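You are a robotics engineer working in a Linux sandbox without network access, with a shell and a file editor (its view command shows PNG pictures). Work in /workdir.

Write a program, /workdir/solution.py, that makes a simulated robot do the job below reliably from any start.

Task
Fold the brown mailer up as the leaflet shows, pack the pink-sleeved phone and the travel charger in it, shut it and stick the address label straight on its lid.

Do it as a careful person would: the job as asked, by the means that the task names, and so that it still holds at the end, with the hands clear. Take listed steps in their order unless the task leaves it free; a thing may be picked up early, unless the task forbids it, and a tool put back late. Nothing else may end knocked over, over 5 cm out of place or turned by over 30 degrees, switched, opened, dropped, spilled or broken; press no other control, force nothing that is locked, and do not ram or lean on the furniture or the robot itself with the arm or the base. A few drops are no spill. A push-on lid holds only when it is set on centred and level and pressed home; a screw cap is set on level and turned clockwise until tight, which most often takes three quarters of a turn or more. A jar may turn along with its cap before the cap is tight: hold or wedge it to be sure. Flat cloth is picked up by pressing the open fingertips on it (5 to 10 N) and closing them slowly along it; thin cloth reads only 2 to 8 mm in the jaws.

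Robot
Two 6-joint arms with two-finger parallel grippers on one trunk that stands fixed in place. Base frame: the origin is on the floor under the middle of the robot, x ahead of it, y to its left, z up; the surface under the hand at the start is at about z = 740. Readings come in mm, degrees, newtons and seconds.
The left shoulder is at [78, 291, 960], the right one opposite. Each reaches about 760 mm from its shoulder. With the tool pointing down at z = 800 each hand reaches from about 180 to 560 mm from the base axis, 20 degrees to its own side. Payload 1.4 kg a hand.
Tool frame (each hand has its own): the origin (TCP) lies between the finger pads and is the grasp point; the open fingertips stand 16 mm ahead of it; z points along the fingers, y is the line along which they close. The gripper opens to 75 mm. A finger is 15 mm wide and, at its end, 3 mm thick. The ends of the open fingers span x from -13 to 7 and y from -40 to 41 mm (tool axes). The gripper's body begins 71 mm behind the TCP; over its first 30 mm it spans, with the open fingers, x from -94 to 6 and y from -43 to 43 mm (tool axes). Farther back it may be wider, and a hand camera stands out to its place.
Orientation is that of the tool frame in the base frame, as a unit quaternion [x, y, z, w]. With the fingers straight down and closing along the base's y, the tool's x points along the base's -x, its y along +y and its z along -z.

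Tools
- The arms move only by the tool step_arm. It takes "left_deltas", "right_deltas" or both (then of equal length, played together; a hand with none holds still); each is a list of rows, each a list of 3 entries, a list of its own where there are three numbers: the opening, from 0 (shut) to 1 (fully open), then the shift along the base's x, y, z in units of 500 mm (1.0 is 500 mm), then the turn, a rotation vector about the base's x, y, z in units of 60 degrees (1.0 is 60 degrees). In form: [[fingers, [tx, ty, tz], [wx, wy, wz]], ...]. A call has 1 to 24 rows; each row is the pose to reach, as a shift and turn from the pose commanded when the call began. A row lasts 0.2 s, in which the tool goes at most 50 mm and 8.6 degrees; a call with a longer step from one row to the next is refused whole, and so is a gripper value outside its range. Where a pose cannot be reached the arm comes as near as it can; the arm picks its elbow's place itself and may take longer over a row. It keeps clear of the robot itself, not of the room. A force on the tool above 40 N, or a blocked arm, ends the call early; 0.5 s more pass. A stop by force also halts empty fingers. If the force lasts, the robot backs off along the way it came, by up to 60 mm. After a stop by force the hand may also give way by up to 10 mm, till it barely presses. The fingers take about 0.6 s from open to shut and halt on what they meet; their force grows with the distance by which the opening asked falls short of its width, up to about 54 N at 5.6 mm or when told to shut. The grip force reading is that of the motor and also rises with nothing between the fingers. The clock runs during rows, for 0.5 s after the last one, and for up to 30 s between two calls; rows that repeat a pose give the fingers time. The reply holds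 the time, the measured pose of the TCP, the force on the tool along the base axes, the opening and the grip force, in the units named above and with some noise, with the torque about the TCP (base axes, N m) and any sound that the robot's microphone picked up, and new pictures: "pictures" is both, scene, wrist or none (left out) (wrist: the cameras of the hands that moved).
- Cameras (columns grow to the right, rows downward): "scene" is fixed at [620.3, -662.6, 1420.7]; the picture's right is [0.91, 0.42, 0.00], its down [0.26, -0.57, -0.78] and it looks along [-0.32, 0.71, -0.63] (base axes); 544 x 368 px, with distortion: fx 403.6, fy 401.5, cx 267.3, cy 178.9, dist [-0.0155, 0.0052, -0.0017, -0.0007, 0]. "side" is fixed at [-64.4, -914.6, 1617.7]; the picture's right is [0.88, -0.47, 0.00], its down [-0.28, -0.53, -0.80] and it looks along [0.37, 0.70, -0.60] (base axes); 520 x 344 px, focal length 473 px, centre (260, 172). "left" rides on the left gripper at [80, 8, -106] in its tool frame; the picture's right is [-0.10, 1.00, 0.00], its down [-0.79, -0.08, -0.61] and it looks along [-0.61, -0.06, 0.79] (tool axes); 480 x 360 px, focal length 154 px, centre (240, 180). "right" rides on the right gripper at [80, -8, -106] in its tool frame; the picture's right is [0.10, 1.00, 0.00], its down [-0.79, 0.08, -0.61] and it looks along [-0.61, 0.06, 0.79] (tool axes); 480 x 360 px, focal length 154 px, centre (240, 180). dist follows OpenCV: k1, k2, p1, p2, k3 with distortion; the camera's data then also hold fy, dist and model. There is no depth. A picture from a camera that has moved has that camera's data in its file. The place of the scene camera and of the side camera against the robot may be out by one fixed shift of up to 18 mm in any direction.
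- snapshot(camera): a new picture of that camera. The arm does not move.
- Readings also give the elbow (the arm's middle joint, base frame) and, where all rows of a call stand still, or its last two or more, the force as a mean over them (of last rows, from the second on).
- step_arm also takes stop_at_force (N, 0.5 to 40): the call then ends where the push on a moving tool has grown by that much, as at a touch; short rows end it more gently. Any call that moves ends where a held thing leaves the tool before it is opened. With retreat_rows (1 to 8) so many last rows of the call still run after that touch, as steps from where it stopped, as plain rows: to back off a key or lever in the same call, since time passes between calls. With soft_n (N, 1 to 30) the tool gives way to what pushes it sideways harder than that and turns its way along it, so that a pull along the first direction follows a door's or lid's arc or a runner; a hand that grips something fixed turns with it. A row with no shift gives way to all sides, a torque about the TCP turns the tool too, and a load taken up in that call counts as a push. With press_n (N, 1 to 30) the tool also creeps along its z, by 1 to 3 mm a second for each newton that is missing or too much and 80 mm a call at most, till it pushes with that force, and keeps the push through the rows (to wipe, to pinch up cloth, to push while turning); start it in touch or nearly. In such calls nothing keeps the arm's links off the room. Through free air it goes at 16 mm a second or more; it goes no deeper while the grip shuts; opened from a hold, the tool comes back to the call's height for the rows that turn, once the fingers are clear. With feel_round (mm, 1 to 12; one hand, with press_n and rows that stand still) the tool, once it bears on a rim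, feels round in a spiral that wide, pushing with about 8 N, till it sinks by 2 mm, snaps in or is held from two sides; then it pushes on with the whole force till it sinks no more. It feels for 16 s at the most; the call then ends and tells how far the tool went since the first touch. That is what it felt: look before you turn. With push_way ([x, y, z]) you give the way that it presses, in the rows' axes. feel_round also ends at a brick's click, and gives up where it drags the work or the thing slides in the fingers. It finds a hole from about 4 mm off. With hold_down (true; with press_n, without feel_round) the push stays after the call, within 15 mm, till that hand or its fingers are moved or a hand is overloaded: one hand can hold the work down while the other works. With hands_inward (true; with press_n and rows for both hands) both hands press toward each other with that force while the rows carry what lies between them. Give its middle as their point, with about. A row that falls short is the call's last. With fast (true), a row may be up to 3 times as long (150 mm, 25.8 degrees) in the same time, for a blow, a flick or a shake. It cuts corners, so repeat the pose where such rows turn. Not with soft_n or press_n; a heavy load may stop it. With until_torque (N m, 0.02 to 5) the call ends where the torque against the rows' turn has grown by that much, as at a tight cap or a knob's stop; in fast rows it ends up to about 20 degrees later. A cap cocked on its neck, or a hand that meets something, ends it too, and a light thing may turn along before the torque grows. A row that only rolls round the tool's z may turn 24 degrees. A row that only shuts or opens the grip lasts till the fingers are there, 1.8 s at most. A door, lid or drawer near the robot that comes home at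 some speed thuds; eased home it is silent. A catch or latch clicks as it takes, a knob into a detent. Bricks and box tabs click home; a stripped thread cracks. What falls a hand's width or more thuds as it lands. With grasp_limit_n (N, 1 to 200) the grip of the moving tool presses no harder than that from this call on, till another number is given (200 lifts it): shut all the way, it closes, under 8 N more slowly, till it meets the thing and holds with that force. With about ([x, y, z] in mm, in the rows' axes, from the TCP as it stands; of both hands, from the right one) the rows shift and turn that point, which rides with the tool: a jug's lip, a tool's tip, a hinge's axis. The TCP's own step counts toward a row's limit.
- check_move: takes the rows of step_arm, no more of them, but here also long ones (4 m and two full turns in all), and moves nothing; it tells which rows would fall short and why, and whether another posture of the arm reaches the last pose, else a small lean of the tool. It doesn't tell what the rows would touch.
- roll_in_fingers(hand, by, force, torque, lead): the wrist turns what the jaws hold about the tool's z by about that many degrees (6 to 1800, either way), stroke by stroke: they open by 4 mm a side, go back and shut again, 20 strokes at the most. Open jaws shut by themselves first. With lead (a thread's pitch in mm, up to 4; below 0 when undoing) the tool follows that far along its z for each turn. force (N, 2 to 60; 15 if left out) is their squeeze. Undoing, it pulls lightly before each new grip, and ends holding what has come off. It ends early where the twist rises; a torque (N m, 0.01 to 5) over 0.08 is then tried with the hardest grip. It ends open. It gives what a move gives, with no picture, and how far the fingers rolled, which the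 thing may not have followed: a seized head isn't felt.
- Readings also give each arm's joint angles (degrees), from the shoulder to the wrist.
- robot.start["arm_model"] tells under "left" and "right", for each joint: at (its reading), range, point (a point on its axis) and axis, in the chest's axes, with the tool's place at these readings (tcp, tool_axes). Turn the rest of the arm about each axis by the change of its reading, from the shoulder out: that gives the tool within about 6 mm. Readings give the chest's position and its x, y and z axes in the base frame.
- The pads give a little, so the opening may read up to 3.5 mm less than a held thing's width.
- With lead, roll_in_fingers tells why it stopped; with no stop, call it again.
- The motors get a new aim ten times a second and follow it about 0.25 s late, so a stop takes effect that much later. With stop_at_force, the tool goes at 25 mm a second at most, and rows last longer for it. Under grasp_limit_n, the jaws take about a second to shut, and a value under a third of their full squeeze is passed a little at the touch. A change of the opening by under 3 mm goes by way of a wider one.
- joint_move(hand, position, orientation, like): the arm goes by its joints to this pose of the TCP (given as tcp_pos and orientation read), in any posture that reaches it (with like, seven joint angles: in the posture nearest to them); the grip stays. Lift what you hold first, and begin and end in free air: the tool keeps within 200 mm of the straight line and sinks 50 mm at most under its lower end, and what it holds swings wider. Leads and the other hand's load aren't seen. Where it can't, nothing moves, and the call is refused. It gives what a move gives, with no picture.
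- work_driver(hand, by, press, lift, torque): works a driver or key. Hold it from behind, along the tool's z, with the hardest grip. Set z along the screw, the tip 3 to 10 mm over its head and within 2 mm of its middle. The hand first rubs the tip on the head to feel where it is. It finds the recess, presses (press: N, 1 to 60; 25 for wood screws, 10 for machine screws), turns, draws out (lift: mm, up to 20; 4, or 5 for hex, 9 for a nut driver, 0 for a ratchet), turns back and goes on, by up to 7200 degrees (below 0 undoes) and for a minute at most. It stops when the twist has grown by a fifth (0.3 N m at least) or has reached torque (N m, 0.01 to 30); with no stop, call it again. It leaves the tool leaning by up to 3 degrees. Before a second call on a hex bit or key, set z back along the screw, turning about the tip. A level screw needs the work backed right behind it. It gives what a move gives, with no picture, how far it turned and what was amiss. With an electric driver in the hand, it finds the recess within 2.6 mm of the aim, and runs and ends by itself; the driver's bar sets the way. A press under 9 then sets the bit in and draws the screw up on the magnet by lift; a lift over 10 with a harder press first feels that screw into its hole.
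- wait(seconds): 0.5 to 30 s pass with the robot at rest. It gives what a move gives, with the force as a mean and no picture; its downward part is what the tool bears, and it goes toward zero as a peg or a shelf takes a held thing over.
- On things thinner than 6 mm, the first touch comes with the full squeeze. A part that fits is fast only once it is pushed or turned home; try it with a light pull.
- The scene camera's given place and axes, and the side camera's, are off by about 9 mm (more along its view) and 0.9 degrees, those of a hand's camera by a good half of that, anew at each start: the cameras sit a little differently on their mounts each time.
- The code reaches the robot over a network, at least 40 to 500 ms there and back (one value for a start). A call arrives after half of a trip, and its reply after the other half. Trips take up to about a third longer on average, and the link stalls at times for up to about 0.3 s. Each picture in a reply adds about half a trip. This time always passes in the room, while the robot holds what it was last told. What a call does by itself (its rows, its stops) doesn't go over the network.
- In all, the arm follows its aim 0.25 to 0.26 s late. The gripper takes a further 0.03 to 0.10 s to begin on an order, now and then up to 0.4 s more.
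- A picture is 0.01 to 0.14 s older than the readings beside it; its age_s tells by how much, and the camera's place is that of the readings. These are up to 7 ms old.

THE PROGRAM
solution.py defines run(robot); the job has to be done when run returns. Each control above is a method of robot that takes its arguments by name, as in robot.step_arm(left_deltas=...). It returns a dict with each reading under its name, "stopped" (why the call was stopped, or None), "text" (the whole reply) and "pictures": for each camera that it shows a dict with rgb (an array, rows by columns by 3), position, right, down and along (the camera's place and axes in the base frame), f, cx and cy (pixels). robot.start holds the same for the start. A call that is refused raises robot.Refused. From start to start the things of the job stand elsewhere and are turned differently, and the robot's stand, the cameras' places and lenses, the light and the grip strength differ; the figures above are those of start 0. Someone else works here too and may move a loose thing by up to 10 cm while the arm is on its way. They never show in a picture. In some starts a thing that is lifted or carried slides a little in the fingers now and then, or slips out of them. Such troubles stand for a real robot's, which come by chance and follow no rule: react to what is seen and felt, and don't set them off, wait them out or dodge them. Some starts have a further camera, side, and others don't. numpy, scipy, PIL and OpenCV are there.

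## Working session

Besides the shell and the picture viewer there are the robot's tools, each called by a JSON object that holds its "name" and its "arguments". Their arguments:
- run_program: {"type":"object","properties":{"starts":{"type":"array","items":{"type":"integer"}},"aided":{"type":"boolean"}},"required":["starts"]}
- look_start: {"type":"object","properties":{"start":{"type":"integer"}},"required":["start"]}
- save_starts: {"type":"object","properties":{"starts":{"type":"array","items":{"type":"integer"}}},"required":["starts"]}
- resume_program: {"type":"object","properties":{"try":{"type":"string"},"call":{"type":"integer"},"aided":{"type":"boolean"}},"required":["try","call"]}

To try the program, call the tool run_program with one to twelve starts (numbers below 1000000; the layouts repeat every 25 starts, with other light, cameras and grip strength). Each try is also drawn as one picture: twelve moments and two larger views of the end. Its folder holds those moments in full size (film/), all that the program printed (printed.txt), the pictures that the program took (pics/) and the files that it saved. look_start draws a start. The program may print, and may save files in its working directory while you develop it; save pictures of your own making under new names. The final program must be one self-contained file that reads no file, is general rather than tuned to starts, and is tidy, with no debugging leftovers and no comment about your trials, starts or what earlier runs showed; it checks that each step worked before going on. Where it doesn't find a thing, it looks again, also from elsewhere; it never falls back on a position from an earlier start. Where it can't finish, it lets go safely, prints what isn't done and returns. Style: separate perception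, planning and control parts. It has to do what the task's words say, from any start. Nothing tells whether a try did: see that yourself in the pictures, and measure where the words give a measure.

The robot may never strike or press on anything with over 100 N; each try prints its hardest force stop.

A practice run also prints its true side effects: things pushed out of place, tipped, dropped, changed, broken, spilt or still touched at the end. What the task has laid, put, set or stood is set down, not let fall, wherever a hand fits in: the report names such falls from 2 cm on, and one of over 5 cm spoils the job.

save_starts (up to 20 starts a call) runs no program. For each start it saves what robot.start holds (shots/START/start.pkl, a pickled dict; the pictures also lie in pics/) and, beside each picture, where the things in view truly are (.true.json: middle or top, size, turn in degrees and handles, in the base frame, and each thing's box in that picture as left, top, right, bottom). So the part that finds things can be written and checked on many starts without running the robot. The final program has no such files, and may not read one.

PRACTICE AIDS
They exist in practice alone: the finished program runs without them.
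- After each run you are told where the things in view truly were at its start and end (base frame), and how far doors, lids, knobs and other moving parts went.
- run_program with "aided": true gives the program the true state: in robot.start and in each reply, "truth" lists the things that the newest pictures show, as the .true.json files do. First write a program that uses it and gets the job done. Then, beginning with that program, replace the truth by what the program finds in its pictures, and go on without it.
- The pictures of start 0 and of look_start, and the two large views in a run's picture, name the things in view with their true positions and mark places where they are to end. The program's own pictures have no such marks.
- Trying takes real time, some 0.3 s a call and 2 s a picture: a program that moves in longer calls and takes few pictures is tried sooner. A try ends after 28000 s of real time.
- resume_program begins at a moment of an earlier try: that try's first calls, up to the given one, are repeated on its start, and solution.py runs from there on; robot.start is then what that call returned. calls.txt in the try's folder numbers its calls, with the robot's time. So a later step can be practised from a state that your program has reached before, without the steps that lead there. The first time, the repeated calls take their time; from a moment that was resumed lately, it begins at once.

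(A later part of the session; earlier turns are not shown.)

```bash
cd /workdir && cat src/60_job.py
```

```text
# ============================================================================ the job

def angles(crease, *values):
    return [{crease: angle} for angle in values]


class Job(Moves):
    """The steps of the job. Each acts, looks whether it worked, and tries again if not."""

    def attempt(self, name, step):
        """Run a step; after trouble, leave the hands clear and say what went wrong."""
        try:
            step(self)
            return True
        except (Trouble, ValueError) as trouble:
            print(f"could not {name}: {trouble}")
            self.back_off()
            if self.table:
                with suppress(Trouble, ValueError):
                    self.inspect()
            return False

    @contextmanager
    def trying(self):
        """Guards a move that may be tried again: after trouble the hands are drawn clear."""
        try:
            yield
        except Trouble as trouble:
            print(f"trying again: {trouble}")
            self.back_off()

    def achieve(self, station, act, choices, done, tries=5):
        """Bring the mailer to a station and act on it till the pictures show that it is done."""
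        for _ in range(tries):
            if done(self.mailer.folds):
                break
            self.bring(station)
            with self.trying():
                act()
            self.inspect(*choices)
        if not done(self.mailer.folds):
            raise Trouble(f"the card did not stay folded in {tries} tries")

    def bring(self, station):
        """Slide the mailer to a station: in a cage while it is flat, later by its front wall."""
        goal = np.array(stations(self.table, self.feeder)[station], float)
        for attempt in range(10):
            place, flat = self.mailer.place, self.mailer.folds["front"] < 60
            leniency = 1 + 0.15 * attempt
            if np.linalg.norm(goal[:2] - place[:2]) < 10 * leniency and abs(wrap(goal[2] - place[2])) < 3.5 * leniency:
                return
            with self.trying():
                if flat:
                    self.slide(goal)
                else:
                    self.carry(-1 if goal[1] + place[1] > 150 else 1, goal)
            self.inspect()
        raise Trouble("the mailer does not follow the hands")

    def slide(self, goal):
        """Move the flat blank toward a place, with as much room between hand and feeder as there is."""
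        for margin in (32, 14, -1):
            slide = Slide(self.table, self.feeder, self.mailer.place, goal, margin)
            cage, places = slide.first_stroke()
            print('   slide', margin, cage, len(places), len(slide.places), places[-1:]) #dev
            if len(places) > 1:
                self.make_room(slide)
                return self.shove(cage, places)
        raise Trouble("the hands reach no two opposite corners of the blank")

    def make_room(self, slide):
        """Put the phone and the charger aside if they lie where the blank is going to be."""
        places = stations(self.table, self.feeder)

        def needed(margin):
            return (slide.swept(margin) | footprint(Mailer(places["sides"]).outlines(), margin + 18)
                    | footprint(Mailer(places["back"]).outlines() + Mailer(places["ears"]).outlines(), margin + 4))

        for kind in (PHONE, CHARGER):
            if np.any(needed(10) & (paint([self.things[kind].outline()]) > 0)):
                self.put_aside(kind, needed(24))

    def put_aside(self, kind, taken):
        other = self.things[CHARGER if kind is PHONE else PHONE]
        places = parking_places(self.table, taken | footprint([other.outline()], 16), self.things[kind])
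        goals = [Thing(kind, np.add(place, (0, 0, end))) for place in places[:8] for end in (0, 180)]
        if not self.transfer(kind, goals, LEANS, 50):
            raise Trouble(f"the left hand does not reach the {kind.name}")

    def transfer(self, kind, goals, leans, height):
        """Move the phone or the charger to the first of these places that the left hand can take it to."""
        for _ in range(4):
            thing = self.things[kind]
            options = ((grasp, goal) for grasp in grasps(kind, leans) if self.can_grasp(thing, grasp)
                       for goal in goals if self.can_grasp(goal, grasp))
            grasp, goal = next(options, (None, None))
            if grasp is None:
                return False
            try:
                self.park(1)
                self.travel(-1, Stop(shift(0, 0, 70 + 2 * min(thing.foot, 10)) @ thing.pose @ grasp, OPEN))
                if self.look_again(kind):
                    self.pick(self.things[kind], grasp)
                    self.bring_over(goal, grasp, height)
                    if goal.foot:
                        self.confirm_mailer("right")
                    self.set_down(goal, grasp, height)
                    self.things[kind] = goal
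                    self.look_again(kind)
                    return True
            except Trouble as trouble:
                if isinstance(trouble, OutOfReach):
                    self.barred.append(self.rig["left"].goal)
                self.recover(kind, grasp)
                raise
        raise Trouble(f"the {kind.name} is never where it was seen")

    def can_grasp(self, thing, grasp):
        pose = thing.pose @ grasp
        barred = any(np.linalg.norm(difference(pose, other) * (1, 1, 0, 2, 2, 2)) < 16 for other in self.barred)
        return not barred and self.leeway(-1, [shift(0, 0, z) @ pose for z in (0, 70)]) > 5

    def look_again(self, kind):
        """Find a thing anew from where the hand for it is; tells whether it lies about where it was thought to."""
        view, thing = self.rig.look("right" if kind is LABEL else "left"), self.things[kind]
        fit = Fit([view], thing, (8, 8, 6), reaches=(10, 6, 3, 3))
        print('   again', kind.name, fit.model.place - thing.place, fit.inliers, round(fit.share, 2), round(fit.found, 2)) #dev
        if fit.inliers > 40 and fit.share > (0.6 if self.packed(kind) else 0.8) and shows(view, fit.model):
            self.things[kind] = fit.model
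            return True
        self.locate(kind, [view])
        return False

    def locate(self, kind, views=()):
        """Find a thing on the table, or else in the open mailer."""
        try:
            self.search(kind, views)
        except Trouble:
            if kind is LABEL or self.mailer.folds["outer", 1] < 80:
                raise
            self.inspect()
            self.travel(-1, self.at(-1, 0, 0, CARRY_HEIGHT, 90, 5, gap=OPEN))
            view = self.rig.look("left")
            fit = find_thing(view, kind, self.foot_in_mailer(kind))
            if not fit:
                raise
            self.things[kind] = fit.model

    def recover(self, kind, grasp):
        """After trouble with the phone or the charger: put it back if it is still held, and look for it."""
        if abs(self.rig["left"].gap - kind.size[1]) < 4:
            with suppress(Trouble):
                self.bring_over(self.things[kind], grasp, CARRY_HEIGHT)
                self.set_down(self.things[kind], grasp, CARRY_HEIGHT)
        self.back_off()
        self.locate(kind)

    def fold_front(self):
        self.achieve("front", lambda: self.raise_front(1),
                     [angles("front", 0, 15, 26, 40, 55, 70, 85), angles(("front_ear", 1), -42, -28, -14, 0, 20, 35),
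                      angles(("front_ear", -1), -42, -28, -14, 0)],
                     lambda folds: folds["front"] > 68)

    def fold_back(self):
        self.achieve("back", lambda: self.raise_back(1),
                     [angles("back", 0, 12, 24, 40, 52, 66, 76, 85), angles(("back_ear", 1), -28, -14, 0, 20, 35),
                      angles(("back_ear", -1), -28, -14, 0)],
                     lambda folds: folds["back"] > 74)

    def fold_ears(self):
        for wall, side in (("front", -1), ("front", 1), ("back", 1), ("back", -1)):
            ear = (wall + "_ear", side)
            self.achieve("ears", lambda: self.fold_ear(side, wall), [angles(ear, *range(-40, 96, 15))],
                         lambda folds: folds[ear] > 68)

    def fold_sides(self):
        for side in (-1, 1):
            if side not in self.locked:
                self.fold_side(side)
                self.locked.add(side)

    def fold_side(self, side):
        """Roll a side wall over the ears; both of its tabs click as they go home."""
        def roll():
            self.rig.clicks = 0
            self.roll_side(side)
            self.lock_side(side)

        creases = [(name, side) for name in SIDE_CREASES]
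        states = [dict(zip(creases, folds)) for folds in ((0, 0, 0), (20, 0, 0), (45, 0, 0), (50, 45, 10), (52, 48, 38),
                                                          (52, 46, 64), (15, 48, 64), (90, 90, 90))]
        self.achieve("sides", roll, [states], lambda folds: folds["outer", side] > 80)
        for along in (-8, -26, 0):
            self.press_home(side, along)
            if self.rig.clicks >= 2:
                break
        self.park(side)

    def packed(self, kind):
        """Whether a thing lies in the mailer and leaves room for the wings and the tuck flap."""
        corners = apply(inv(self.mailer.pose), self.things[kind].outline())
        return bool(np.all(np.abs(corners[:, :2]) < (WING_U - 5, HALF_V - 7)))

    def foot_in_mailer(self, kind):
        return CARD + PHONE.size[2] * (kind is CHARGER and self.packed(PHONE))

    def pack(self):
        """Lay the phone in the middle of the mailer and the charger on it."""
        for kind in (PHONE, CHARGER):
            for _ in range(6):
                if self.packed(kind):
                    break
                self.bring("packing")
                place = (*apply(self.mailer.pose, (0, -1, 0))[:2], self.mailer.place[2])
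                goals = [Thing(kind, np.add(place, (0, 0, end)), self.foot_in_mailer(kind)) for end in (0, 180)]
                with self.trying():
                    if not self.transfer(kind, goals, LEANS[:1], CARRY_HEIGHT):
                        self.put_aside(kind, footprint(self.mailer.outlines(), 40))
                self.inspect()
                print('   packed', kind.name, apply(inv(self.mailer.pose), self.things[kind].pose[:3, 3]), wrap(self.things[kind].place[2] - self.mailer.place[2], 180)) #dev
            if not self.packed(kind):
                raise Trouble(f"the {kind.name} does not lie in the mailer")

    def fold_wings(self):
        for side in (1, -1):
            self.achieve("lid", lambda: self.fold_wing(side), [angles(("wing", side), 0, 25, 50, 70, 92)],
                         lambda folds: folds["wing", side] > 75)

    def shut(self):
        def close():
            self.crank_tuck(1)
            self.shut_lid(-1)

        states = [{"back": back, "lid": lid, "tuck": tuck} for back, lid, tuck in
                  ((85, 0, 0), (85, 0, 38), (88, 22, 50), (89, 35, 55), (90, 51, 47), (90, 70, 90), (90, 90, 90))]
        self.achieve("lid", close, [states], lambda folds: folds["lid"] > 82)

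    def take_label(self):
        """Draw the label off the feeder; returns the turns of the hand that holds it."""
        def reach(turns):
            return self.leeway(1, [label.pose @ label_stance(v, z, 50, *turns) for v, z in ((-58, 40), (-41, -9), (0, 85))])

        for _ in range(4):
            label = self.search(LABEL)
            turns = next((turns for turns in LABEL_TURNS if reach(turns) > 7), max(LABEL_TURNS, key=reach))
            print('   label turns', turns, reach(turns)) #dev
            for _ in range(3):
                if turns[1] < 0 and self.mailer.place[2] < -68:
                    self.swing_box(np.array([404.0, 20, -62]))
                    self.inspect()
            self.travel(1, Stop(label.pose @ label_stance(-58, 40, 50, *turns), 50))
            if self.look_again(LABEL):
                self.peel_label(self.things[LABEL], turns)
                if not shows(self.rig.look("right"), self.things[LABEL]):
                    return turns
        raise Trouble("the label does not come off the feeder")

    def label_on_lid(self):
        """The label's place in the mailer's frame (u, v and its turn), or None if it is not on the lid."""
        views = self.inspect()
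        label = Thing(LABEL, (*apply(self.mailer.pose, (LABEL_U, 0, 0))[:2], self.mailer.place[2]), LID_TOP - 2)
        fit = Fit(views, label, (12, 12, 8), reaches=(12, 7, 4, 3))
        place = (*apply(inv(self.mailer.pose), fit.model.pose[:3, 3])[:2], wrap(fit.model.place[2] - self.mailer.place[2]))
        print('   label on lid', np.array(place), fit.inliers, fit.share) #dev
        return place if fit.inliers > 40 else None

    def place_label(self):
        for _ in range(2):
            with self.trying():
                self.lay_label(self.take_label()[1:])
            if self.label_on_lid():
                return
        raise Trouble("the label is not on the lid")

    def press_label(self):
        place = self.label_on_lid()
        if place:
            self.wipe_label(*place[:2])
            place = self.label_on_lid()
        if not place or abs(place[2]) > 10:
            raise Trouble("the label does not sit straight on the lid")

    STEPS = [("find the things", Bench.survey), ("fold up the front wall", fold_front), ("fold up the back wall", fold_back),
             ("fold in the ears", fold_ears), ("fold the side walls", fold_sides), ("pack the phone and the charger", pack),
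             ("fold the lid's wings", fold_wings), ("shut the lid", shut), ("lay the label on the lid", place_label),
             ("press the label down", press_label)]


def run(robot):
    job = Job(robot)
    for number, (name, step) in enumerate(Job.STEPS):
        if not any(job.attempt(name, step) for _ in range(2)):
            print("Not done: " + "; ".join(name for name, _ in Job.STEPS[number:]) + ".")
            return
    print("The mailer is folded, packed, shut and labelled.")
```

```bash
cd /workdir && cat src/50_bench.py && cat src/45_route.py
```

```text
# ============================================================================ the bench

class Bench:
    """What is known about the things, how to find them, and how to get a hand about among them."""

    def __init__(self, robot):
        self.rig = Rig(robot)
        self.mailer = Mailer((400, 0, FACING_ROBOT))
        self.things = {}
        self.barred = []        # fingertip poses below which the left hand turned out not to reach
        self.slips = 0          # how often in a row a finger has come off a flap's edge
        self.locked = set()     # sides whose walls are pressed home
        self.table = self.feeder = self.scene_pose = None

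    def at(self, side, *where, gap=None, step=FAST, push=(0, 0, 0), **turns):
        """A stop for the hand on this side, given in the mailer's frame (see stance)."""
        pose = self.mailer.pose
        force = pose[:3, :3] @ (side * push[0], push[1], push[2])
        return Stop(pose @ stance(side, *where, **turns), gap, step, force)

    def furniture(self):
        """The robot's stand and the room's wall along the table's left edge."""
        return [ROBOT_STAND] + ([block(shift(500, self.table.left + 205, 0), 2000, 400, 2000)] if self.table else [])

    def router(self, side, gap, load):
        hand, other = self.rig[SIDE_HAND[side]], self.rig[SIDE_HAND[-side]]
        slabs = [Slab(frame, PANELS[name].outline, CARD) for name, frame in self.mailer.frames().items()] + self.furniture()
        if self.feeder is not None:
            slabs.append(block(self.feeder @ shift(0, -12, 0), FEEDER_SIZE[0], FEEDER_SIZE[1] + 24, FEEDER_SIZE[2]))
        return Router(hand, other, slabs, max(hand.gap, gap or 0), rz(FACING_ROBOT)[:3, :3] * (side, 1, 1), load)

    def travel(self, side, stop, *then, load=None):
        """Bring a hand to a stop through free air, round whatever is in the way, and on through further stops."""
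        if self.rig[SIDE_HAND[side]].astray:
            self.rig.anchor(SIDE_HAND[side])
        router = self.router(side, stop.gap, load)
        way = [stop._replace(pose=pose) for pose in router.route(stop.pose)]
        if router.lack > 3: print('   tight route', side, round(router.lack)) #dev
        self.rig.move({SIDE_HAND[side]: way + list(then)}, carrying=load is not None)

    def leeway(self, side, poses):
        """Degrees that the joints have to spare in these fingertip poses; less if furniture is near."""
        hand = self.rig[SIDE_HAND[side]]
        q, least = hand.plan, np.inf
        for pose in poses:
            q, miss = hand.arm.reach(pose, q)
            if miss > 1:
                return -np.inf
            centres, radii = balls(hand.arm, q, OPEN)
            room = min(np.min(slab.distance(centres) - radii) for slab in self.furniture())
            least = min(least, np.abs(q - hand.arm.limits).min(), room + 8)
        return least

    def park(self, *sides, y=None):
        """Bring hands to where they see the mailer and are out of its way, as it lies or once it lies at y."""
        y = np.clip(self.mailer.place[1] if y is None else y, -60, 170)
        for side in sides:
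            pose = on_table(400, y, FACING_ROBOT) @ stance(side, 210, -40, 150, 10, 5, 10)
            hand = self.rig[SIDE_HAND[side]]
            if hand.astray or np.abs(difference(pose, hand.goal)).max() > 20:
                self.travel(side, Stop(pose))

    def back_off(self):
        """After trouble: let go of the card and draw both hands back, up and apart.

        Fingers that press on the base go straight up, so as not to bend the walls round them.
        """
        def let_go(side, here):
            return [here] + [here._replace(gap=None if inside[side] else max(self.rig[SIDE_HAND[side]].gap, 26))] * 2

        def withdraw(side, here):
            return raised(here, 70) if inside[side] else backed(here, 30)

        def part(side, here):
            return here._replace(pose=shift(0, -25 * side, 50) @ here.pose)

        def on_base(hand):
            return hand.gap < 1.2 and np.all(np.abs(apply(inv(self.mailer.pose), hand.place)) < (85, 45, 20))

        inside = {side: on_base(self.rig[name]) for side, name in SIDE_HAND.items()}
        for stage in (let_go, withdraw, part):
            for side, name in SIDE_HAND.items():
                with suppress(Trouble):
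                    self.rig.move({name: stage(side, Stop(self.rig[name].pose, None, BRISK))})
        for name in HANDS:
            self.rig.anchor(name)

    def lookouts(self, side):
        """Views of one hand's half of the table from one place after another."""
        for x, out, pitch in LOOKOUTS:
            self.travel(side, Stop(on_table(x, 0, FACING_ROBOT) @ stance(side, out, 0, 240, 0, pitch), OPEN))
            yield self.rig.look(SIDE_HAND[side])

    def search(self, kind, views=()):
        """Find the phone, the charger or the label in these views, or else from the lookouts."""
        side = 1 if kind is LABEL else -1
        for view in chain(views, self.lookouts(side), self.lookouts(-side)):
            fit = find_thing(view, kind)
            if fit:
                self.things[kind] = fit.model
                print('   found', kind.name, fit.model.place, fit.inliers, round(fit.score, 2)) #dev
                return fit.model
        raise Trouble(f"the {kind.name} is nowhere to be seen")

    def search_mailer(self):
        """Find the mailer wherever it lies: with the fixed camera, or else from the lookouts."""
        scene = self.rig.look("scene")
        if self.scene_pose is not None:
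            scene.pose, scene.slack = self.scene_pose, scene.slack / 10
        for view in chain([scene], self.lookouts(-1), self.lookouts(1)):
            fit = find_mailer(view, self.mailer)
            if fit:
                self.mailer = fit.model
                print('   found mailer', view.name, fit.model.place, fit.inliers) #dev
                return
        raise Trouble("the mailer is nowhere to be seen")

    def inspect(self, *choices):
        """Look at the mailer from both sides: where it lies, and which of each list of folds it shows."""
        for _ in range(3):
            self.park(-1, 1)
            views = [self.rig.look(name) for name in HANDS]
            fit = read_mailer(views, self.mailer, choices)
            tell_fit(self, fit) #dev
            if fit.inliers > 90 and fit.share > 0.7:
                self.mailer = fit.model
                return views
            self.search_mailer()
        raise Trouble("the mailer does not look as it should")

    def confirm_mailer(self, name):
        """Make sure with one hand's camera that the mailer still lies where it was seen."""
        fit = Fit([self.rig.look(name)], self.mailer, (12, 12, 5))
        print('   confirm', fit.model.place - self.mailer.place, fit.inliers, round(fit.share, 2)) #dev
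        if fit.inliers < 40 or np.abs(fit.model.place - self.mailer.place).max() > 9:
            raise Trouble("the mailer is no longer where it was")

    def note_feeder(self, label):
        self.feeder = on_table(*label.place) @ shift(0, FEEDER_BEHIND, 0)

    def survey(self):
        """Find the things, learn each arm's errors from its views of the flat blank, and map the table."""
        x, out, pitch = LOOKOUTS[0]
        self.rig.move({name: Stop(on_table(x, 0, FACING_ROBOT) @ stance(side, out, 0, 240, 0, pitch), OPEN)
                       for side, name in SIDE_HAND.items()})
        for _ in range(3):
            self.search_mailer()
            views = self.calibrate(1) + self.calibrate(-1)
            self.centre_on_arms(views)
            high = [next(self.lookouts(side)) for side in SIDE_HAND]
            fits = [Fit([view], self.mailer, (10, 10, 3)) for view in high]
            print('   check', [(f.model.place - self.mailer.place, f.inliers) for f in fits]) #dev
            if all(fit.inliers > 80 and np.abs(fit.model.place - self.mailer.place).max() < 5 for fit in fits):
                break
        else:
            raise Trouble("the arms' views of the blank do not agree")
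        self.note_feeder(self.search(LABEL, high[1:]))
        goods = [self.search(kind, high[:1]) for kind in (PHONE, CHARGER)]
        scene = self.rig.look("scene")
        if align(scene, self.mailer) is not None:
            self.scene_pose = scene.pose
            views.append(scene)
        self.table = Table(views + high, self.mailer, goods)

    def calibrate(self, side):
        """Learn one arm's errors from its views of the flat blank; returns those views."""
        hand, sightings = self.rig[SIDE_HAND[side]], []

        def sight(view):
            covariance = align(view, self.mailer) if view.name == hand.name else None
            if covariance is not None:
                sightings.append((view.q, view.read, view, covariance))
            return view

        overviews = map(sight, self.lookouts(side))
        if self.feeder is None:
            self.note_feeder(self.search(LABEL, overviews))
        else:
            next(overviews)
        middle = on_table(400, np.clip(work_line(self.feeder), -40, 50), FACING_ROBOT)
        for where in CALIBRATION_STANCES:
            self.travel(side, Stop(middle @ stance(side, *where), OPEN))
            sight(self.rig.look(hand.name))
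        views = [view for _, _, view, _ in sightings]
        if len(views) >= 5:
            hand.arm.calibrate(sightings, find_fingertips(views))
            hand.goal = hand.arm.tip(hand.plan)
            print('   misses', hand.arm.misses, hand.arm.errors) #dev
        self.travel(side, Stop(on_table(340, 0, FACING_ROBOT) @ stance(side, 210, 0, 240, 0, 14)))
        return views

    def centre_on_arms(self, views):
        """Shift all that is known so that the arms, not the fixed camera, stand where they are said to."""
        offset = np.mean([hand.arm.errors[6:8] for hand in self.rig.hands.values()], axis=0)
        back = shift(*-offset, 0)
        self.mailer.place[:2] -= offset
        self.feeder = back @ self.feeder
        for hand in self.rig.hands.values():
            hand.arm.set_errors(hand.arm.errors - np.r_[np.zeros(6), offset, np.zeros(10)])
            hand.goal = back @ hand.goal
        for view in views:
            view.pose = back @ view.pose


FINGER_BALLS = np.array([(-2, 5, 5), (-8, 20, 10), (-10, 40, 13), (-32, 43, 13),       # x, height above the tip, radius
                         (-8, 66, 16), (-34, 66, 16), (-60, 66, 16), (-86, 68, 16)], float)
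WRIST_BALLS = np.array([(x, y, -102, 25) for x in (-80, -48, -16) for y in (-22, 22)]
                       + [(-48.5, 0, -140, 34), (-48.5, 0, -184, 34), (40, 0, -135, 12), (83, 0, -135, 18)])
MARGIN = 18.0


def balls(arm, q, gap):
    """Centres and radii of balls that cover the gripper, its camera, the wrist and the forearm."""
    read, joints, _ = arm.chain(q)
    tip = arm.tip(q)
    joints = apply(tip @ inv(read @ TIP), joints)
    x, height, radius = FINGER_BALLS.T
    local = np.vstack([np.c_[x, s * (gap / 2 + 0.6 * radius), -height, radius] for s in (-1, 1)] + [WRIST_BALLS])
    hub = apply(tip, (-48.5, 0, -184))
    links = [hub + d * unit(joints[4] - hub) for d in (45, 72)] + list(np.linspace(joints[3], joints[2], 6)[:4])
    return np.vstack([apply(tip, local[:, :3]), links]), np.r_[local[:, 3], [34] * len(links)]


class Slab:
    """An obstacle: a convex outline in the x-y plane of a frame, with a thickness."""

    def __init__(self, frame, outline, thickness):
        self.into, self.half = inv(frame), thickness / 2
        self.corners = cv2.convexHull(np.array(outline, np.float32)[:, :2].copy())[:, 0].astype(float)
        self.edges = np.roll(self.corners, -1, axis=0) - self.corners

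    def distance(self, points):
        local = apply(self.into, points)
        rays = local[:, None, :2] - self.corners
        share = np.clip(np.sum(rays * self.edges, -1) / np.sum(self.edges ** 2, -1), 0, 1)
        across = np.linalg.norm(rays - share[..., None] * self.edges, axis=-1).min(1)
        inside = (self.edges[:, 0] * rays[..., 1] >= self.edges[:, 1] * rays[..., 0]).all(1)
        above = np.abs(local[:, 2]) - self.half
        return np.where(inside, np.maximum(above, -across), np.hypot(across, np.maximum(above, 0)))


def block(pose, length, width, height):
    """A box that stands on the plane of this pose."""
    return Slab(pose @ shift(0, 0, height / 2), rectangle(length, width), height)


ROBOT_STAND = block(shift(0, 0, 0), 2 * STAND_FRONT, 1000, 850)


def cover(kind, grasp):
    """Centres and radii of balls, in the fingertips' frame, that cover a thing held in this grasp."""
    length, width, height = kind.size
    centres = [(x, y, height / 2) for x in np.linspace(8 - length / 2, length / 2 - 8, 7) for y in (8 - width / 2, width / 2 - 8)]
    return apply(inv(grasp), centres), np.full(len(centres), 14.0)


class Router:
    """Finds one hand, and the load in it, a way through free air, as straight pieces in the space of its joints."""

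    DETOURS = [[(0, 0, 0)], [(0, 0, 45)], [(0, -45, 20)], [(60, 0, 20)], [(50, -60, 40)], [(0, -100, 40)], [(110, -70, 30)],
               [(60, -140, 50)], [(50, -80, 25), (170, -105, 35)], [(50, -80, 25), (150, -110, 35), (270, -90, 35)]]

    def __init__(self, hand, other, slabs, gap, axes, load=None):
        self.offsets = [np.array(detour) @ axes.T for detour in self.DETOURS]
        self.hand, self.arm, self.slabs, self.gap, self.load = hand, hand.arm, slabs, gap, load
        self.other = balls(other.arm, other.q, other.gap)

    def clearance(self, q):
        centres, radii = balls(self.arm, q, self.gap)
        if self.load:
            centres, radii = np.vstack([centres, apply(self.arm.tip(q), self.load[0])]), np.r_[radii, self.load[1]]
        gaps = [slab.distance(centres) for slab in self.slabs] + [centres[:, 2] - TABLE_Z - 20]
        gaps.append((np.linalg.norm(centres[:, None] - self.other[0], axis=-1) - self.other[1]).min(1) - 10)
        return float(np.min(np.array(gaps) - radii))

    def samples(self, a, b):
        way = difference(self.arm.tip(b), self.arm.tip(a))
        return np.linspace(a, b, int(max(np.linalg.norm(way[:3]) / 18, np.abs(b - a).max() / 5)) + 2)

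    def detours(self, q):
        """Short ways, in joint angles, that lead the hand up, forward or aside from where it is at q."""
        found = [[self.arm.solve(shift(*offset) @ self.arm.tip(q), q) for offset in offsets] for offsets in self.offsets]
        return [[q for q, _ in way] for way in found if max(miss for _, miss in way) < 15]

    def route(self, goal):
        """Poses that lead to the goal, keeping MARGIN clear or no less than at either end."""
        start = self.hand.plan
        end, miss = self.arm.reach(goal, start)
        if miss > 3:
            raise Trouble(f"the {self.hand.name} hand cannot reach {np.round(goal[:3, 3])}")
        ends = [(q, self.clearance(q)) for q in (start, end)]
        known = {}

        def lack(a, b):
            key = (a.tobytes(), b.tobytes())
            if key not in known:
                known[key] = max(min([MARGIN] + [room - 2 + 0.8 * np.abs(q - at).max() for at, room in ends])
                                 - self.clearance(q) for q in self.samples(a, b))
            return known[key]

        arriving = self.detours(end)
        ways = [(start, *a, *b[::-1], end) for a in self.detours(start) for b in arriving]
        ways.sort(key=lambda way: np.linalg.norm(np.diff(way, axis=0)[:, :5], axis=1).sum())
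        best, least = ways[0], np.inf
        for way in ways:
            worst = -np.inf
            for piece in sorted(zip(way, way[1:]), key=lambda piece: np.abs(piece[1] - piece[0]).max()):
                worst = max(worst, lack(*piece)) if worst < least else worst
            if worst < least:
                best, least = way, worst
            if least <= 0:
                break
        self.lack = least #dev
        poses = []
        for a, b in zip(best, best[1:]):
            if np.abs(b - a).max() > 0.5:
                poses += [self.arm.tip(q) for q in self.samples(a, b)[::-2][::-1] if np.abs(q - a).max() > 0.1]
        return poses[:-1] + [goal]
```

```bash
cd /workdir && sed -n 400,598p src/55_moves.py; ls runs/090_start119 runs/090_start119/film; grep -n "" runs/090_start119/calls.txt | sed -n 500,602p | awk '{printf "%s %s %s; ", $1,$2,$4}'
```

```text
        tell(self, 'p5', hand.name)
        if hand.place[2] > hand.goal[2, 3] - 4:
            self.rig.move({hand.name: [stop(0, 18, 10)] * 2})
            tell(self, 'p18', hand.name)
        self.rig.move({hand.name: [stop(0, 0, BRISK), stop(45, 0, BRISK)]})

    def fold_wing(self, side, angle=168):
        """Push a wing round with the shut fingers, so far that it springs back to a right angle."""
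        name, wing = SIDE_HAND[side], ("wing", 1)
        spot = Swing(wing, -66, 38, wing, {"back": 89})

        def stop(fold, push=0.0, step=10, out=0.0, clear=0.0):
            heading = np.interp(fold, (0, 50, 165), (92, 88, 20))
            flank = FINGER * abs(cosd(fold + heading - 90))
            return self.at(side, *spot.point(fold, out, flank + clear), heading, 60, 0, gap=0, step=step,
                           push=spot.force(fold, 0, push))

        self.clamp(-side, "back", 5)
        self.travel(side, stop(0, 0, FAST, 40, 12), stop(0, 0, BRISK, 0, 12), stop(0, 0, BRISK))
        tell(self, 'behind', name)
        for lo, hi in ((0, 40), (40, 90), (90, 140), (140, angle)):
            self.rig.move({name: [stop(a, 2.8 * min(1, a / 10)) for a in sweep(lo, hi)]})
            tell(self, 'wing%d' % hi, name)
        rest = rest_angle(angle)
        self.rig.move({name: [stop(a, 2.8 * max(0, (a - rest) / (angle - rest)), BRISK) for a in sweep(angle, rest - 10, 15)]
                       + [stop(rest - 10, 0, FAST, 0, 35)]})
        self.mailer.folds["wing", side] = rest
        self.park(side)
        self.let_go(-side, 60)

    def crank_tuck(self, side, angle=78):
        """Take the tuck flap between the fingers and turn it forward."""
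        name = SIDE_HAND[side]
        self.clamp(side, "back", 5)

        def stop(fold):
            grip = Swing("tuck", 68, TUCK - 14, "tuck", {"back": np.interp(fold, (0, 20), (89, 86))})
            turns = turns_of(rx(fold - np.interp(fold, (0, 20), (0, 3))) @ rz(90) @ rx(52))
            return self.at(side, *grip.point(fold, 0, -CARD / 2), *turns, gap=0, step=10, push=(0, 0, -1))

        self.rig.move({name: [stop(a) for a in sweep(0, angle)]})
        tell(self, 'tuck', name)
        self.mailer.folds.update(back=86, lid=0, tuck=angle)

    def shut_lid(self, side):
        """Take the tuck flap over from the other hand, lead it inside the front wall and press the lid shut.

        This side's fingertip bears on the flap; the other hand joins in on the lid.
        """
        name, other = SIDE_HAND[side], SIDE_HAND[-side]
        first = self.mailer.folds["tuck"]

        def back(lid):
            return np.interp(lid, (0, 16), (86, 90))

        def on_tuck(lid, tuck, share, lid_share=None, clear=0.0, step=8):
            spot = Swing("tuck", 18, TUCK_SPOT, "tuck", {"back": back(lid), "lid": lid})
            slope = back(lid) + lid + tuck - 180
            lean = np.interp(slope, (-14, 75), (5, 55))
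            turns = turns_of(rx(lean) @ rz(90) @ rx(np.interp(lean, (0, 55), (20, 10))))
            force = tuck_force(tuck, lid_share or 0, share) * (0, lid_share is not None, 1)
            return self.at(side, *spot.point(tuck, 0, clear + 1), *turns, gap=0, step=step, push=spot.frame(tuck)[:3, :3] @ force)

        def on_lid(lid, push, clear=0.0, step=8):
            spot = Swing("lid", 4, 38, "lid", {"back": back(lid)})
            return self.at(-side, *spot.point(lid, 0, 2.5 + clear), 90, 22, 0, gap=0, step=step, push=spot.force(lid, 0, push))

        self.travel(side, on_tuck(0, first, 0, clear=28, step=FAST), on_tuck(0, first, 0, clear=5, step=BRISK))
        self.rig.settle(name)
        self.rig.move({name: on_tuck(0, first, 0.65, 0.35, step=SLOW)})
        tell(self, 'on', name)
        self.let_go(-side, 28)
        self.rig.move({name: [on_tuck(lid, tuck, 1, 1)
                              for lid, tuck in ((3, 84), (7, 90), (16, 96), (26, 98), (36, 99), (44, 100))]})
        tell(self, 'half', name)
        self.mailer.folds.update(back=90, lid=44, tuck=100)
        self.travel(-side, on_lid(44, 0, 35, FAST), on_lid(44, 0, 5, BRISK), on_lid(44, 2.5, 0, SLOW))
        tell(self, 'both', name, other)
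        self.rig.move({name: [on_tuck(46, 108, 1), on_tuck(48, 115, 1)], other: [on_lid(46, 4.5), on_lid(48, 6)]})
        tell(self, 'bent', name, other)
        for lids in ((52, 56), (60, 63), (66, 68)):
            self.rig.move({name: [on_tuck(lid, 113, 0.8) for lid in lids], other: [on_lid(lid, 5.5) for lid in lids]})
            tell(self, 'in%d' % lids[1], name, other)
        self.rig.move({name: [on_tuck(68, 100, 0), backed(on_tuck(68, 100, 0, step=BRISK), 35)]})
        tell(self, 'off', name, other, pic=name)
        self.rig.move({other: [on_lid(lid, 8) for lid in sweep(68, 88)]})
        tell(self, 'down', other)
        self.rig.move({other: [on_lid(92, 14)] * 2})
        tell(self, 'home', other)
        self.rig.move({other: [on_lid(90, 0, 0, BRISK), on_lid(90, 0, 40, BRISK)]})
        self.mailer.folds.update(lid=90, tuck=90)

    def pick(self, thing, grasp):
        """Take the phone or the charger with the left hand and lift it a little."""
        hand = self.rig["left"]

        def stop(rise, gap=None, step=BRISK):
            return Stop(shift(0, 0, rise) @ thing.pose @ grasp, gap, step)

        self.rig.move({hand.name: stop(24, OPEN)})
        self.rig.settle(hand.name)
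        self.rig.move({hand.name: [stop(0, None, SLOW)] + [stop(0, 0)] * 3})
        tell(self, 'grip', 'left')
        self.rig.move({hand.name: stop(30)}, carrying=True)
        if abs(hand.gap - thing.kind.size[1]) > 6:
            raise Trouble(f"the {thing.kind.name} is not in the fingers")

    def bring_over(self, thing, grasp, height):
        """Carry the held thing, with the fingertips at this height, to above its place."""
        hand = self.rig["left"]
        above = Stop(shift(0, 0, height - thing.foot - grasp[2, 3]) @ thing.pose @ grasp, None, 25)
        rise = max(0, TABLE_Z + height - hand.goal[2, 3])
        self.rig.move({hand.name: raised(Stop(hand.goal, None, BRISK), rise)}, carrying=True)
        self.travel(-1, above, load=cover(thing.kind, grasp))
        self.rig.settle(hand.name)

    def set_down(self, thing, grasp, height):
        """Lower the held thing onto its place, let go and go back up to this height."""
        hand = self.rig["left"]

        def stop(rise, step, force=0.0):
            return Stop(shift(0, 0, rise) @ thing.pose @ grasp, None, step, (0, 0, -force))

        self.rig.move({hand.name: stop(10, 8)}, carrying=True)
        tell(self, 'low', 'left')
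        self.rig.move({hand.name: stop(0, 3, 2)}, carrying=True)
        tell(self, 'set', 'left')
        here = Stop(hand.pose, None, SLOW)
        self.rig.move({hand.name: [here] + [here._replace(gap=thing.kind.size[1] + 6)] * 3
                       + [raised(here, 25), raised(here._replace(step=BRISK), max(50, height - thing.foot))]})

    def peel_label(self, label, turns):
        """Tip the label's free end up with the lower finger, pinch it and draw the label off the feeder."""
        def stop(v, z, gap, step=2):
            return Stop(label.pose @ label_stance(v, z, gap, *turns), gap, step)

        self.rig.move({"right": stop(-47, -15, OPEN, BRISK)})
        self.rig.settle("right")
        self.rig.move({"right": [stop(-34, -16, OPEN, 3), stop(-32, -8, OPEN), stop(-29.5, -1, OPEN), stop(-27, 2, OPEN)]})
        tell(self, 'up', 'right')
        self.rig.move({"right": [stop(-27, 2, 30, 3), stop(-27, 2, 10)]})
        tell(self, 'near', 'right')
        for _ in range(3):
            self.rig.move({"right": [stop(-21, 6, 0)._replace(gap=gap) for gap in (5, 5, 0, 0)]})
            if self.rig["right"].grip > 15:
                break
        tell(self, 'shut', 'right')
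        self.rig.move({"right": [stop(-20, 25, 0, 4), stop(-12, 50, 0, 4), stop(0, 85, 0, SLOW)]})

    def lay_label(self, turns, u=LABEL_U, v=0.0):
        """Let the label's far end touch the lid, roll the rest down, pin it with the other hand and slide out."""
        lean, free = 52, 62

        def stop(along, z, gap=0, step=3):
            return Stop(self.mailer.pose @ shift(u, v, LID_TOP) @ label_stance(along, z, gap, lean, *turns), gap, step)

        def pin(z, step, force=0.0):
            return self.at(-1, -LABEL_U, 26, LID_TOP + z, 90, 25, 0, gap=0, step=step, push=(0, 0, -force))

        self.travel(1, stop(-10, 74, 0, 20), stop(40 - free * sind(lean), free * cosd(lean) + 6, 0, SLOW))
        self.rig.settle("right")
        self.rig.move({"right": [stop(40 - free * cosd(a), free * sind(a)) for a in (38, 30, 22, 14, 9)] + [stop(-20, 6)]})
        tell(self, 'laid', 'right')
        self.travel(-1, pin(30, FAST), pin(5, BRISK), pin(0, SLOW, 5))
        self.rig.move({"right": [stop(-20, 6, gap, SLOW) for gap in (5, 10, 16, 22)]})
        self.rig.move({"right": [stop(-48, 6, 22), stop(-70, 30, 22, 10)]})
        self.park(1)
        self.lift_off(-1, 25)

    def wipe_label(self, u, v):
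        """Stroke the label down with the shut fingers, lane by lane, while the other hand holds the mailer."""
        def stop(lane, along, rise=0.0, force=0.0, drag=0.0, step=8):
            return self.at(1, u + lane, v + along, LID_TOP + rise, 0, 20, 15, gap=0, step=step, push=(0, -drag, -force))

        self.hold(-1, 74, 0, 12, (0, 10, 22), LID_TOP)
        self.travel(1, stop(0, 34, 30, step=FAST))
        for lane in (0, -24, 20):
            self.rig.move({"right": [stop(lane, 34, 8), stop(lane, 34, -1, 3.5, step=4),
                                     stop(lane, 24, -1, 3.5, 2), stop(lane, -34, -1, 3.5, 2)]})
            tell(self, 'wiped', 'right')
            self.rig.move({"right": [stop(lane, -34), stop(lane, -34, 10)]})
        self.park(1)
        self.lift_off(-1, 40)

    def swing_box(self, place):
        """Turn the shut mailer to the left between two fingertips, one at its front and one at its back."""
        start = self.mailer.place.copy()

        def stop(side, share, clear=0.0, z=40.0, step=SLOW, force=0.0):
            frame = on_table(*(start + share * (place - start)))
            return Stop(frame @ stance(side, 80, -side * (HALF_V + 7 + clear), z, 90, 14), 0, step, frame[:3, 1] * side * force)

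        for side in SIDE_HAND:
            self.travel(side, stop(side, 0, 12, 100, FAST), stop(side, 0, 12, step=BRISK))
        self.rig.move({name: [stop(side, 0)] + [stop(side, share, step=8, force=1.8) for share in np.linspace(0.1, 1, 10)]
                       for side, name in SIDE_HAND.items()})
        tell(self, 'swung', *HANDS)
        self.rig.move({name: [stop(side, 1, 12), stop(side, 1, 12, 100, BRISK)] for side, name in SIDE_HAND.items()})
        self.mailer.place = place
runs/090_start119:
calls.txt
film
film.png
pics
printed.txt
solution.py

runs/090_start119/film:
00_0s.png
01_46s.png
02_86s.png
03_143s.png
04_224s.png
05_319s.png
06_495s.png
07_651s.png
08_806s.png
09_998s.png
10_1169s.png
11_1382s.png
500:500 1172.1 step_arm; 501:501 1178.1 step_arm; 502:502 1179.4 wait; 503:503 1179.7 snapshot; 504:504 1180.1 snapshot; 505:505 1182.2 step_arm; 506:506 1183.5 wait; 507:507 1183.7 snapshot; 508:508 1186.7 step_arm; 509:509 1188.0 wait; 510:510 1188.2 snapshot; 511:511 1191.6 step_arm; 512:512 1192.8 wait; 513:513 1193.1 snapshot; 514:514 1196.9 step_arm; 515:515 1198.1 wait; 516:516 1198.4 snapshot; 517:517 1201.2 step_arm; 518:518 1202.4 wait; 519:519 1202.7 snapshot; 520:520 1205.5 step_arm; 521:521 1206.8 wait; 522:522 1207.0 snapshot; 523:523 1210.2 step_arm; 524:524 1211.5 wait; 525:525 1211.8 snapshot; 526:526 1215.5 step_arm; 527:527 1216.8 wait; 528:528 1217.0 snapshot; 529:529 1219.6 step_arm; 530:530 1221.0 step_arm; 531:531 1222.1 step_arm; 532:532 1223.3 step_arm; 533:533 1224.9 step_arm; 534:534 1226.6 step_arm; 535:535 1227.6 joint_move; 536:536 1228.5 joint_move; 537:537 1232.3 step_arm; 538:538 1235.9 step_arm; 539:539 1237.2 wait; 540:540 1237.5 snapshot; 541:541 1237.9 snapshot; 542:542 1239.7 step_arm; 543:543 1241.1 step_arm; 544:544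 1242.3 step_arm; 545:545 1243.5 step_arm; 546:546 1245.1 step_arm; 547:547 1246.7 step_arm; 548:548 1247.6 joint_move; 549:549 1248.6 joint_move; 550:550 1250.3 step_arm; 551:551 1251.9 step_arm; 552:552 1253.1 wait; 553:553 1253.4 snapshot; 554:554 1253.8 snapshot; 555:555 1256.0 step_arm; 556:556 1257.2 wait; 557:557 1257.5 snapshot; 558:558 1260.5 step_arm; 559:559 1261.8 wait; 560:560 1262.0 snapshot; 561:561 1264.8 step_arm; 562:562 1266.1 wait; 563:563 1266.3 snapshot; 564:564 1270.2 step_arm; 565:565 1271.5 wait; 566:566 1271.8 snapshot; 567:567 1274.6 step_arm; 568:568 1275.9 wait; 569:569 1276.1 snapshot; 570:570 1279.1 step_arm; 571:571 1280.4 wait; 572:572 1280.7 snapshot; 573:573 1283.9 step_arm; 574:574 1285.2 wait; 575:575 1285.4 snapshot; 576:576 1289.4 step_arm; 577:577 1290.7 wait; 578:578 1290.9 snapshot; 579:579 1293.5 step_arm; 580:580 1294.9 step_arm; 581:581 1296.3 step_arm; 582:582 1297.5 step_arm; 583:583 1299.2 step_arm; 584:584 1300.2 joint_move; 585:585 1301.1 joint_move; 586:586 1303.4 step_arm; 587:587 1307.0 step_arm; 588:588 1308.3 wait; 589:589 1308.5 snapshot; 590:590 1309.0 snapshot; 591:591 1311.1 step_arm; 592:592 1312.4 wait; 593:593 1312.7 snapshot; 594:594 1315.7 step_arm; 595:595 1316.9 wait; 596:596 1317.2 snapshot; 597:597 1320.5 step_arm; 598:598 1321.8 wait; 599:599 1322.0 snapshot; 600:600 1325.7 step_arm; 601:601 1327.0 wait; 602:602 1327.3 snapshot; 
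```

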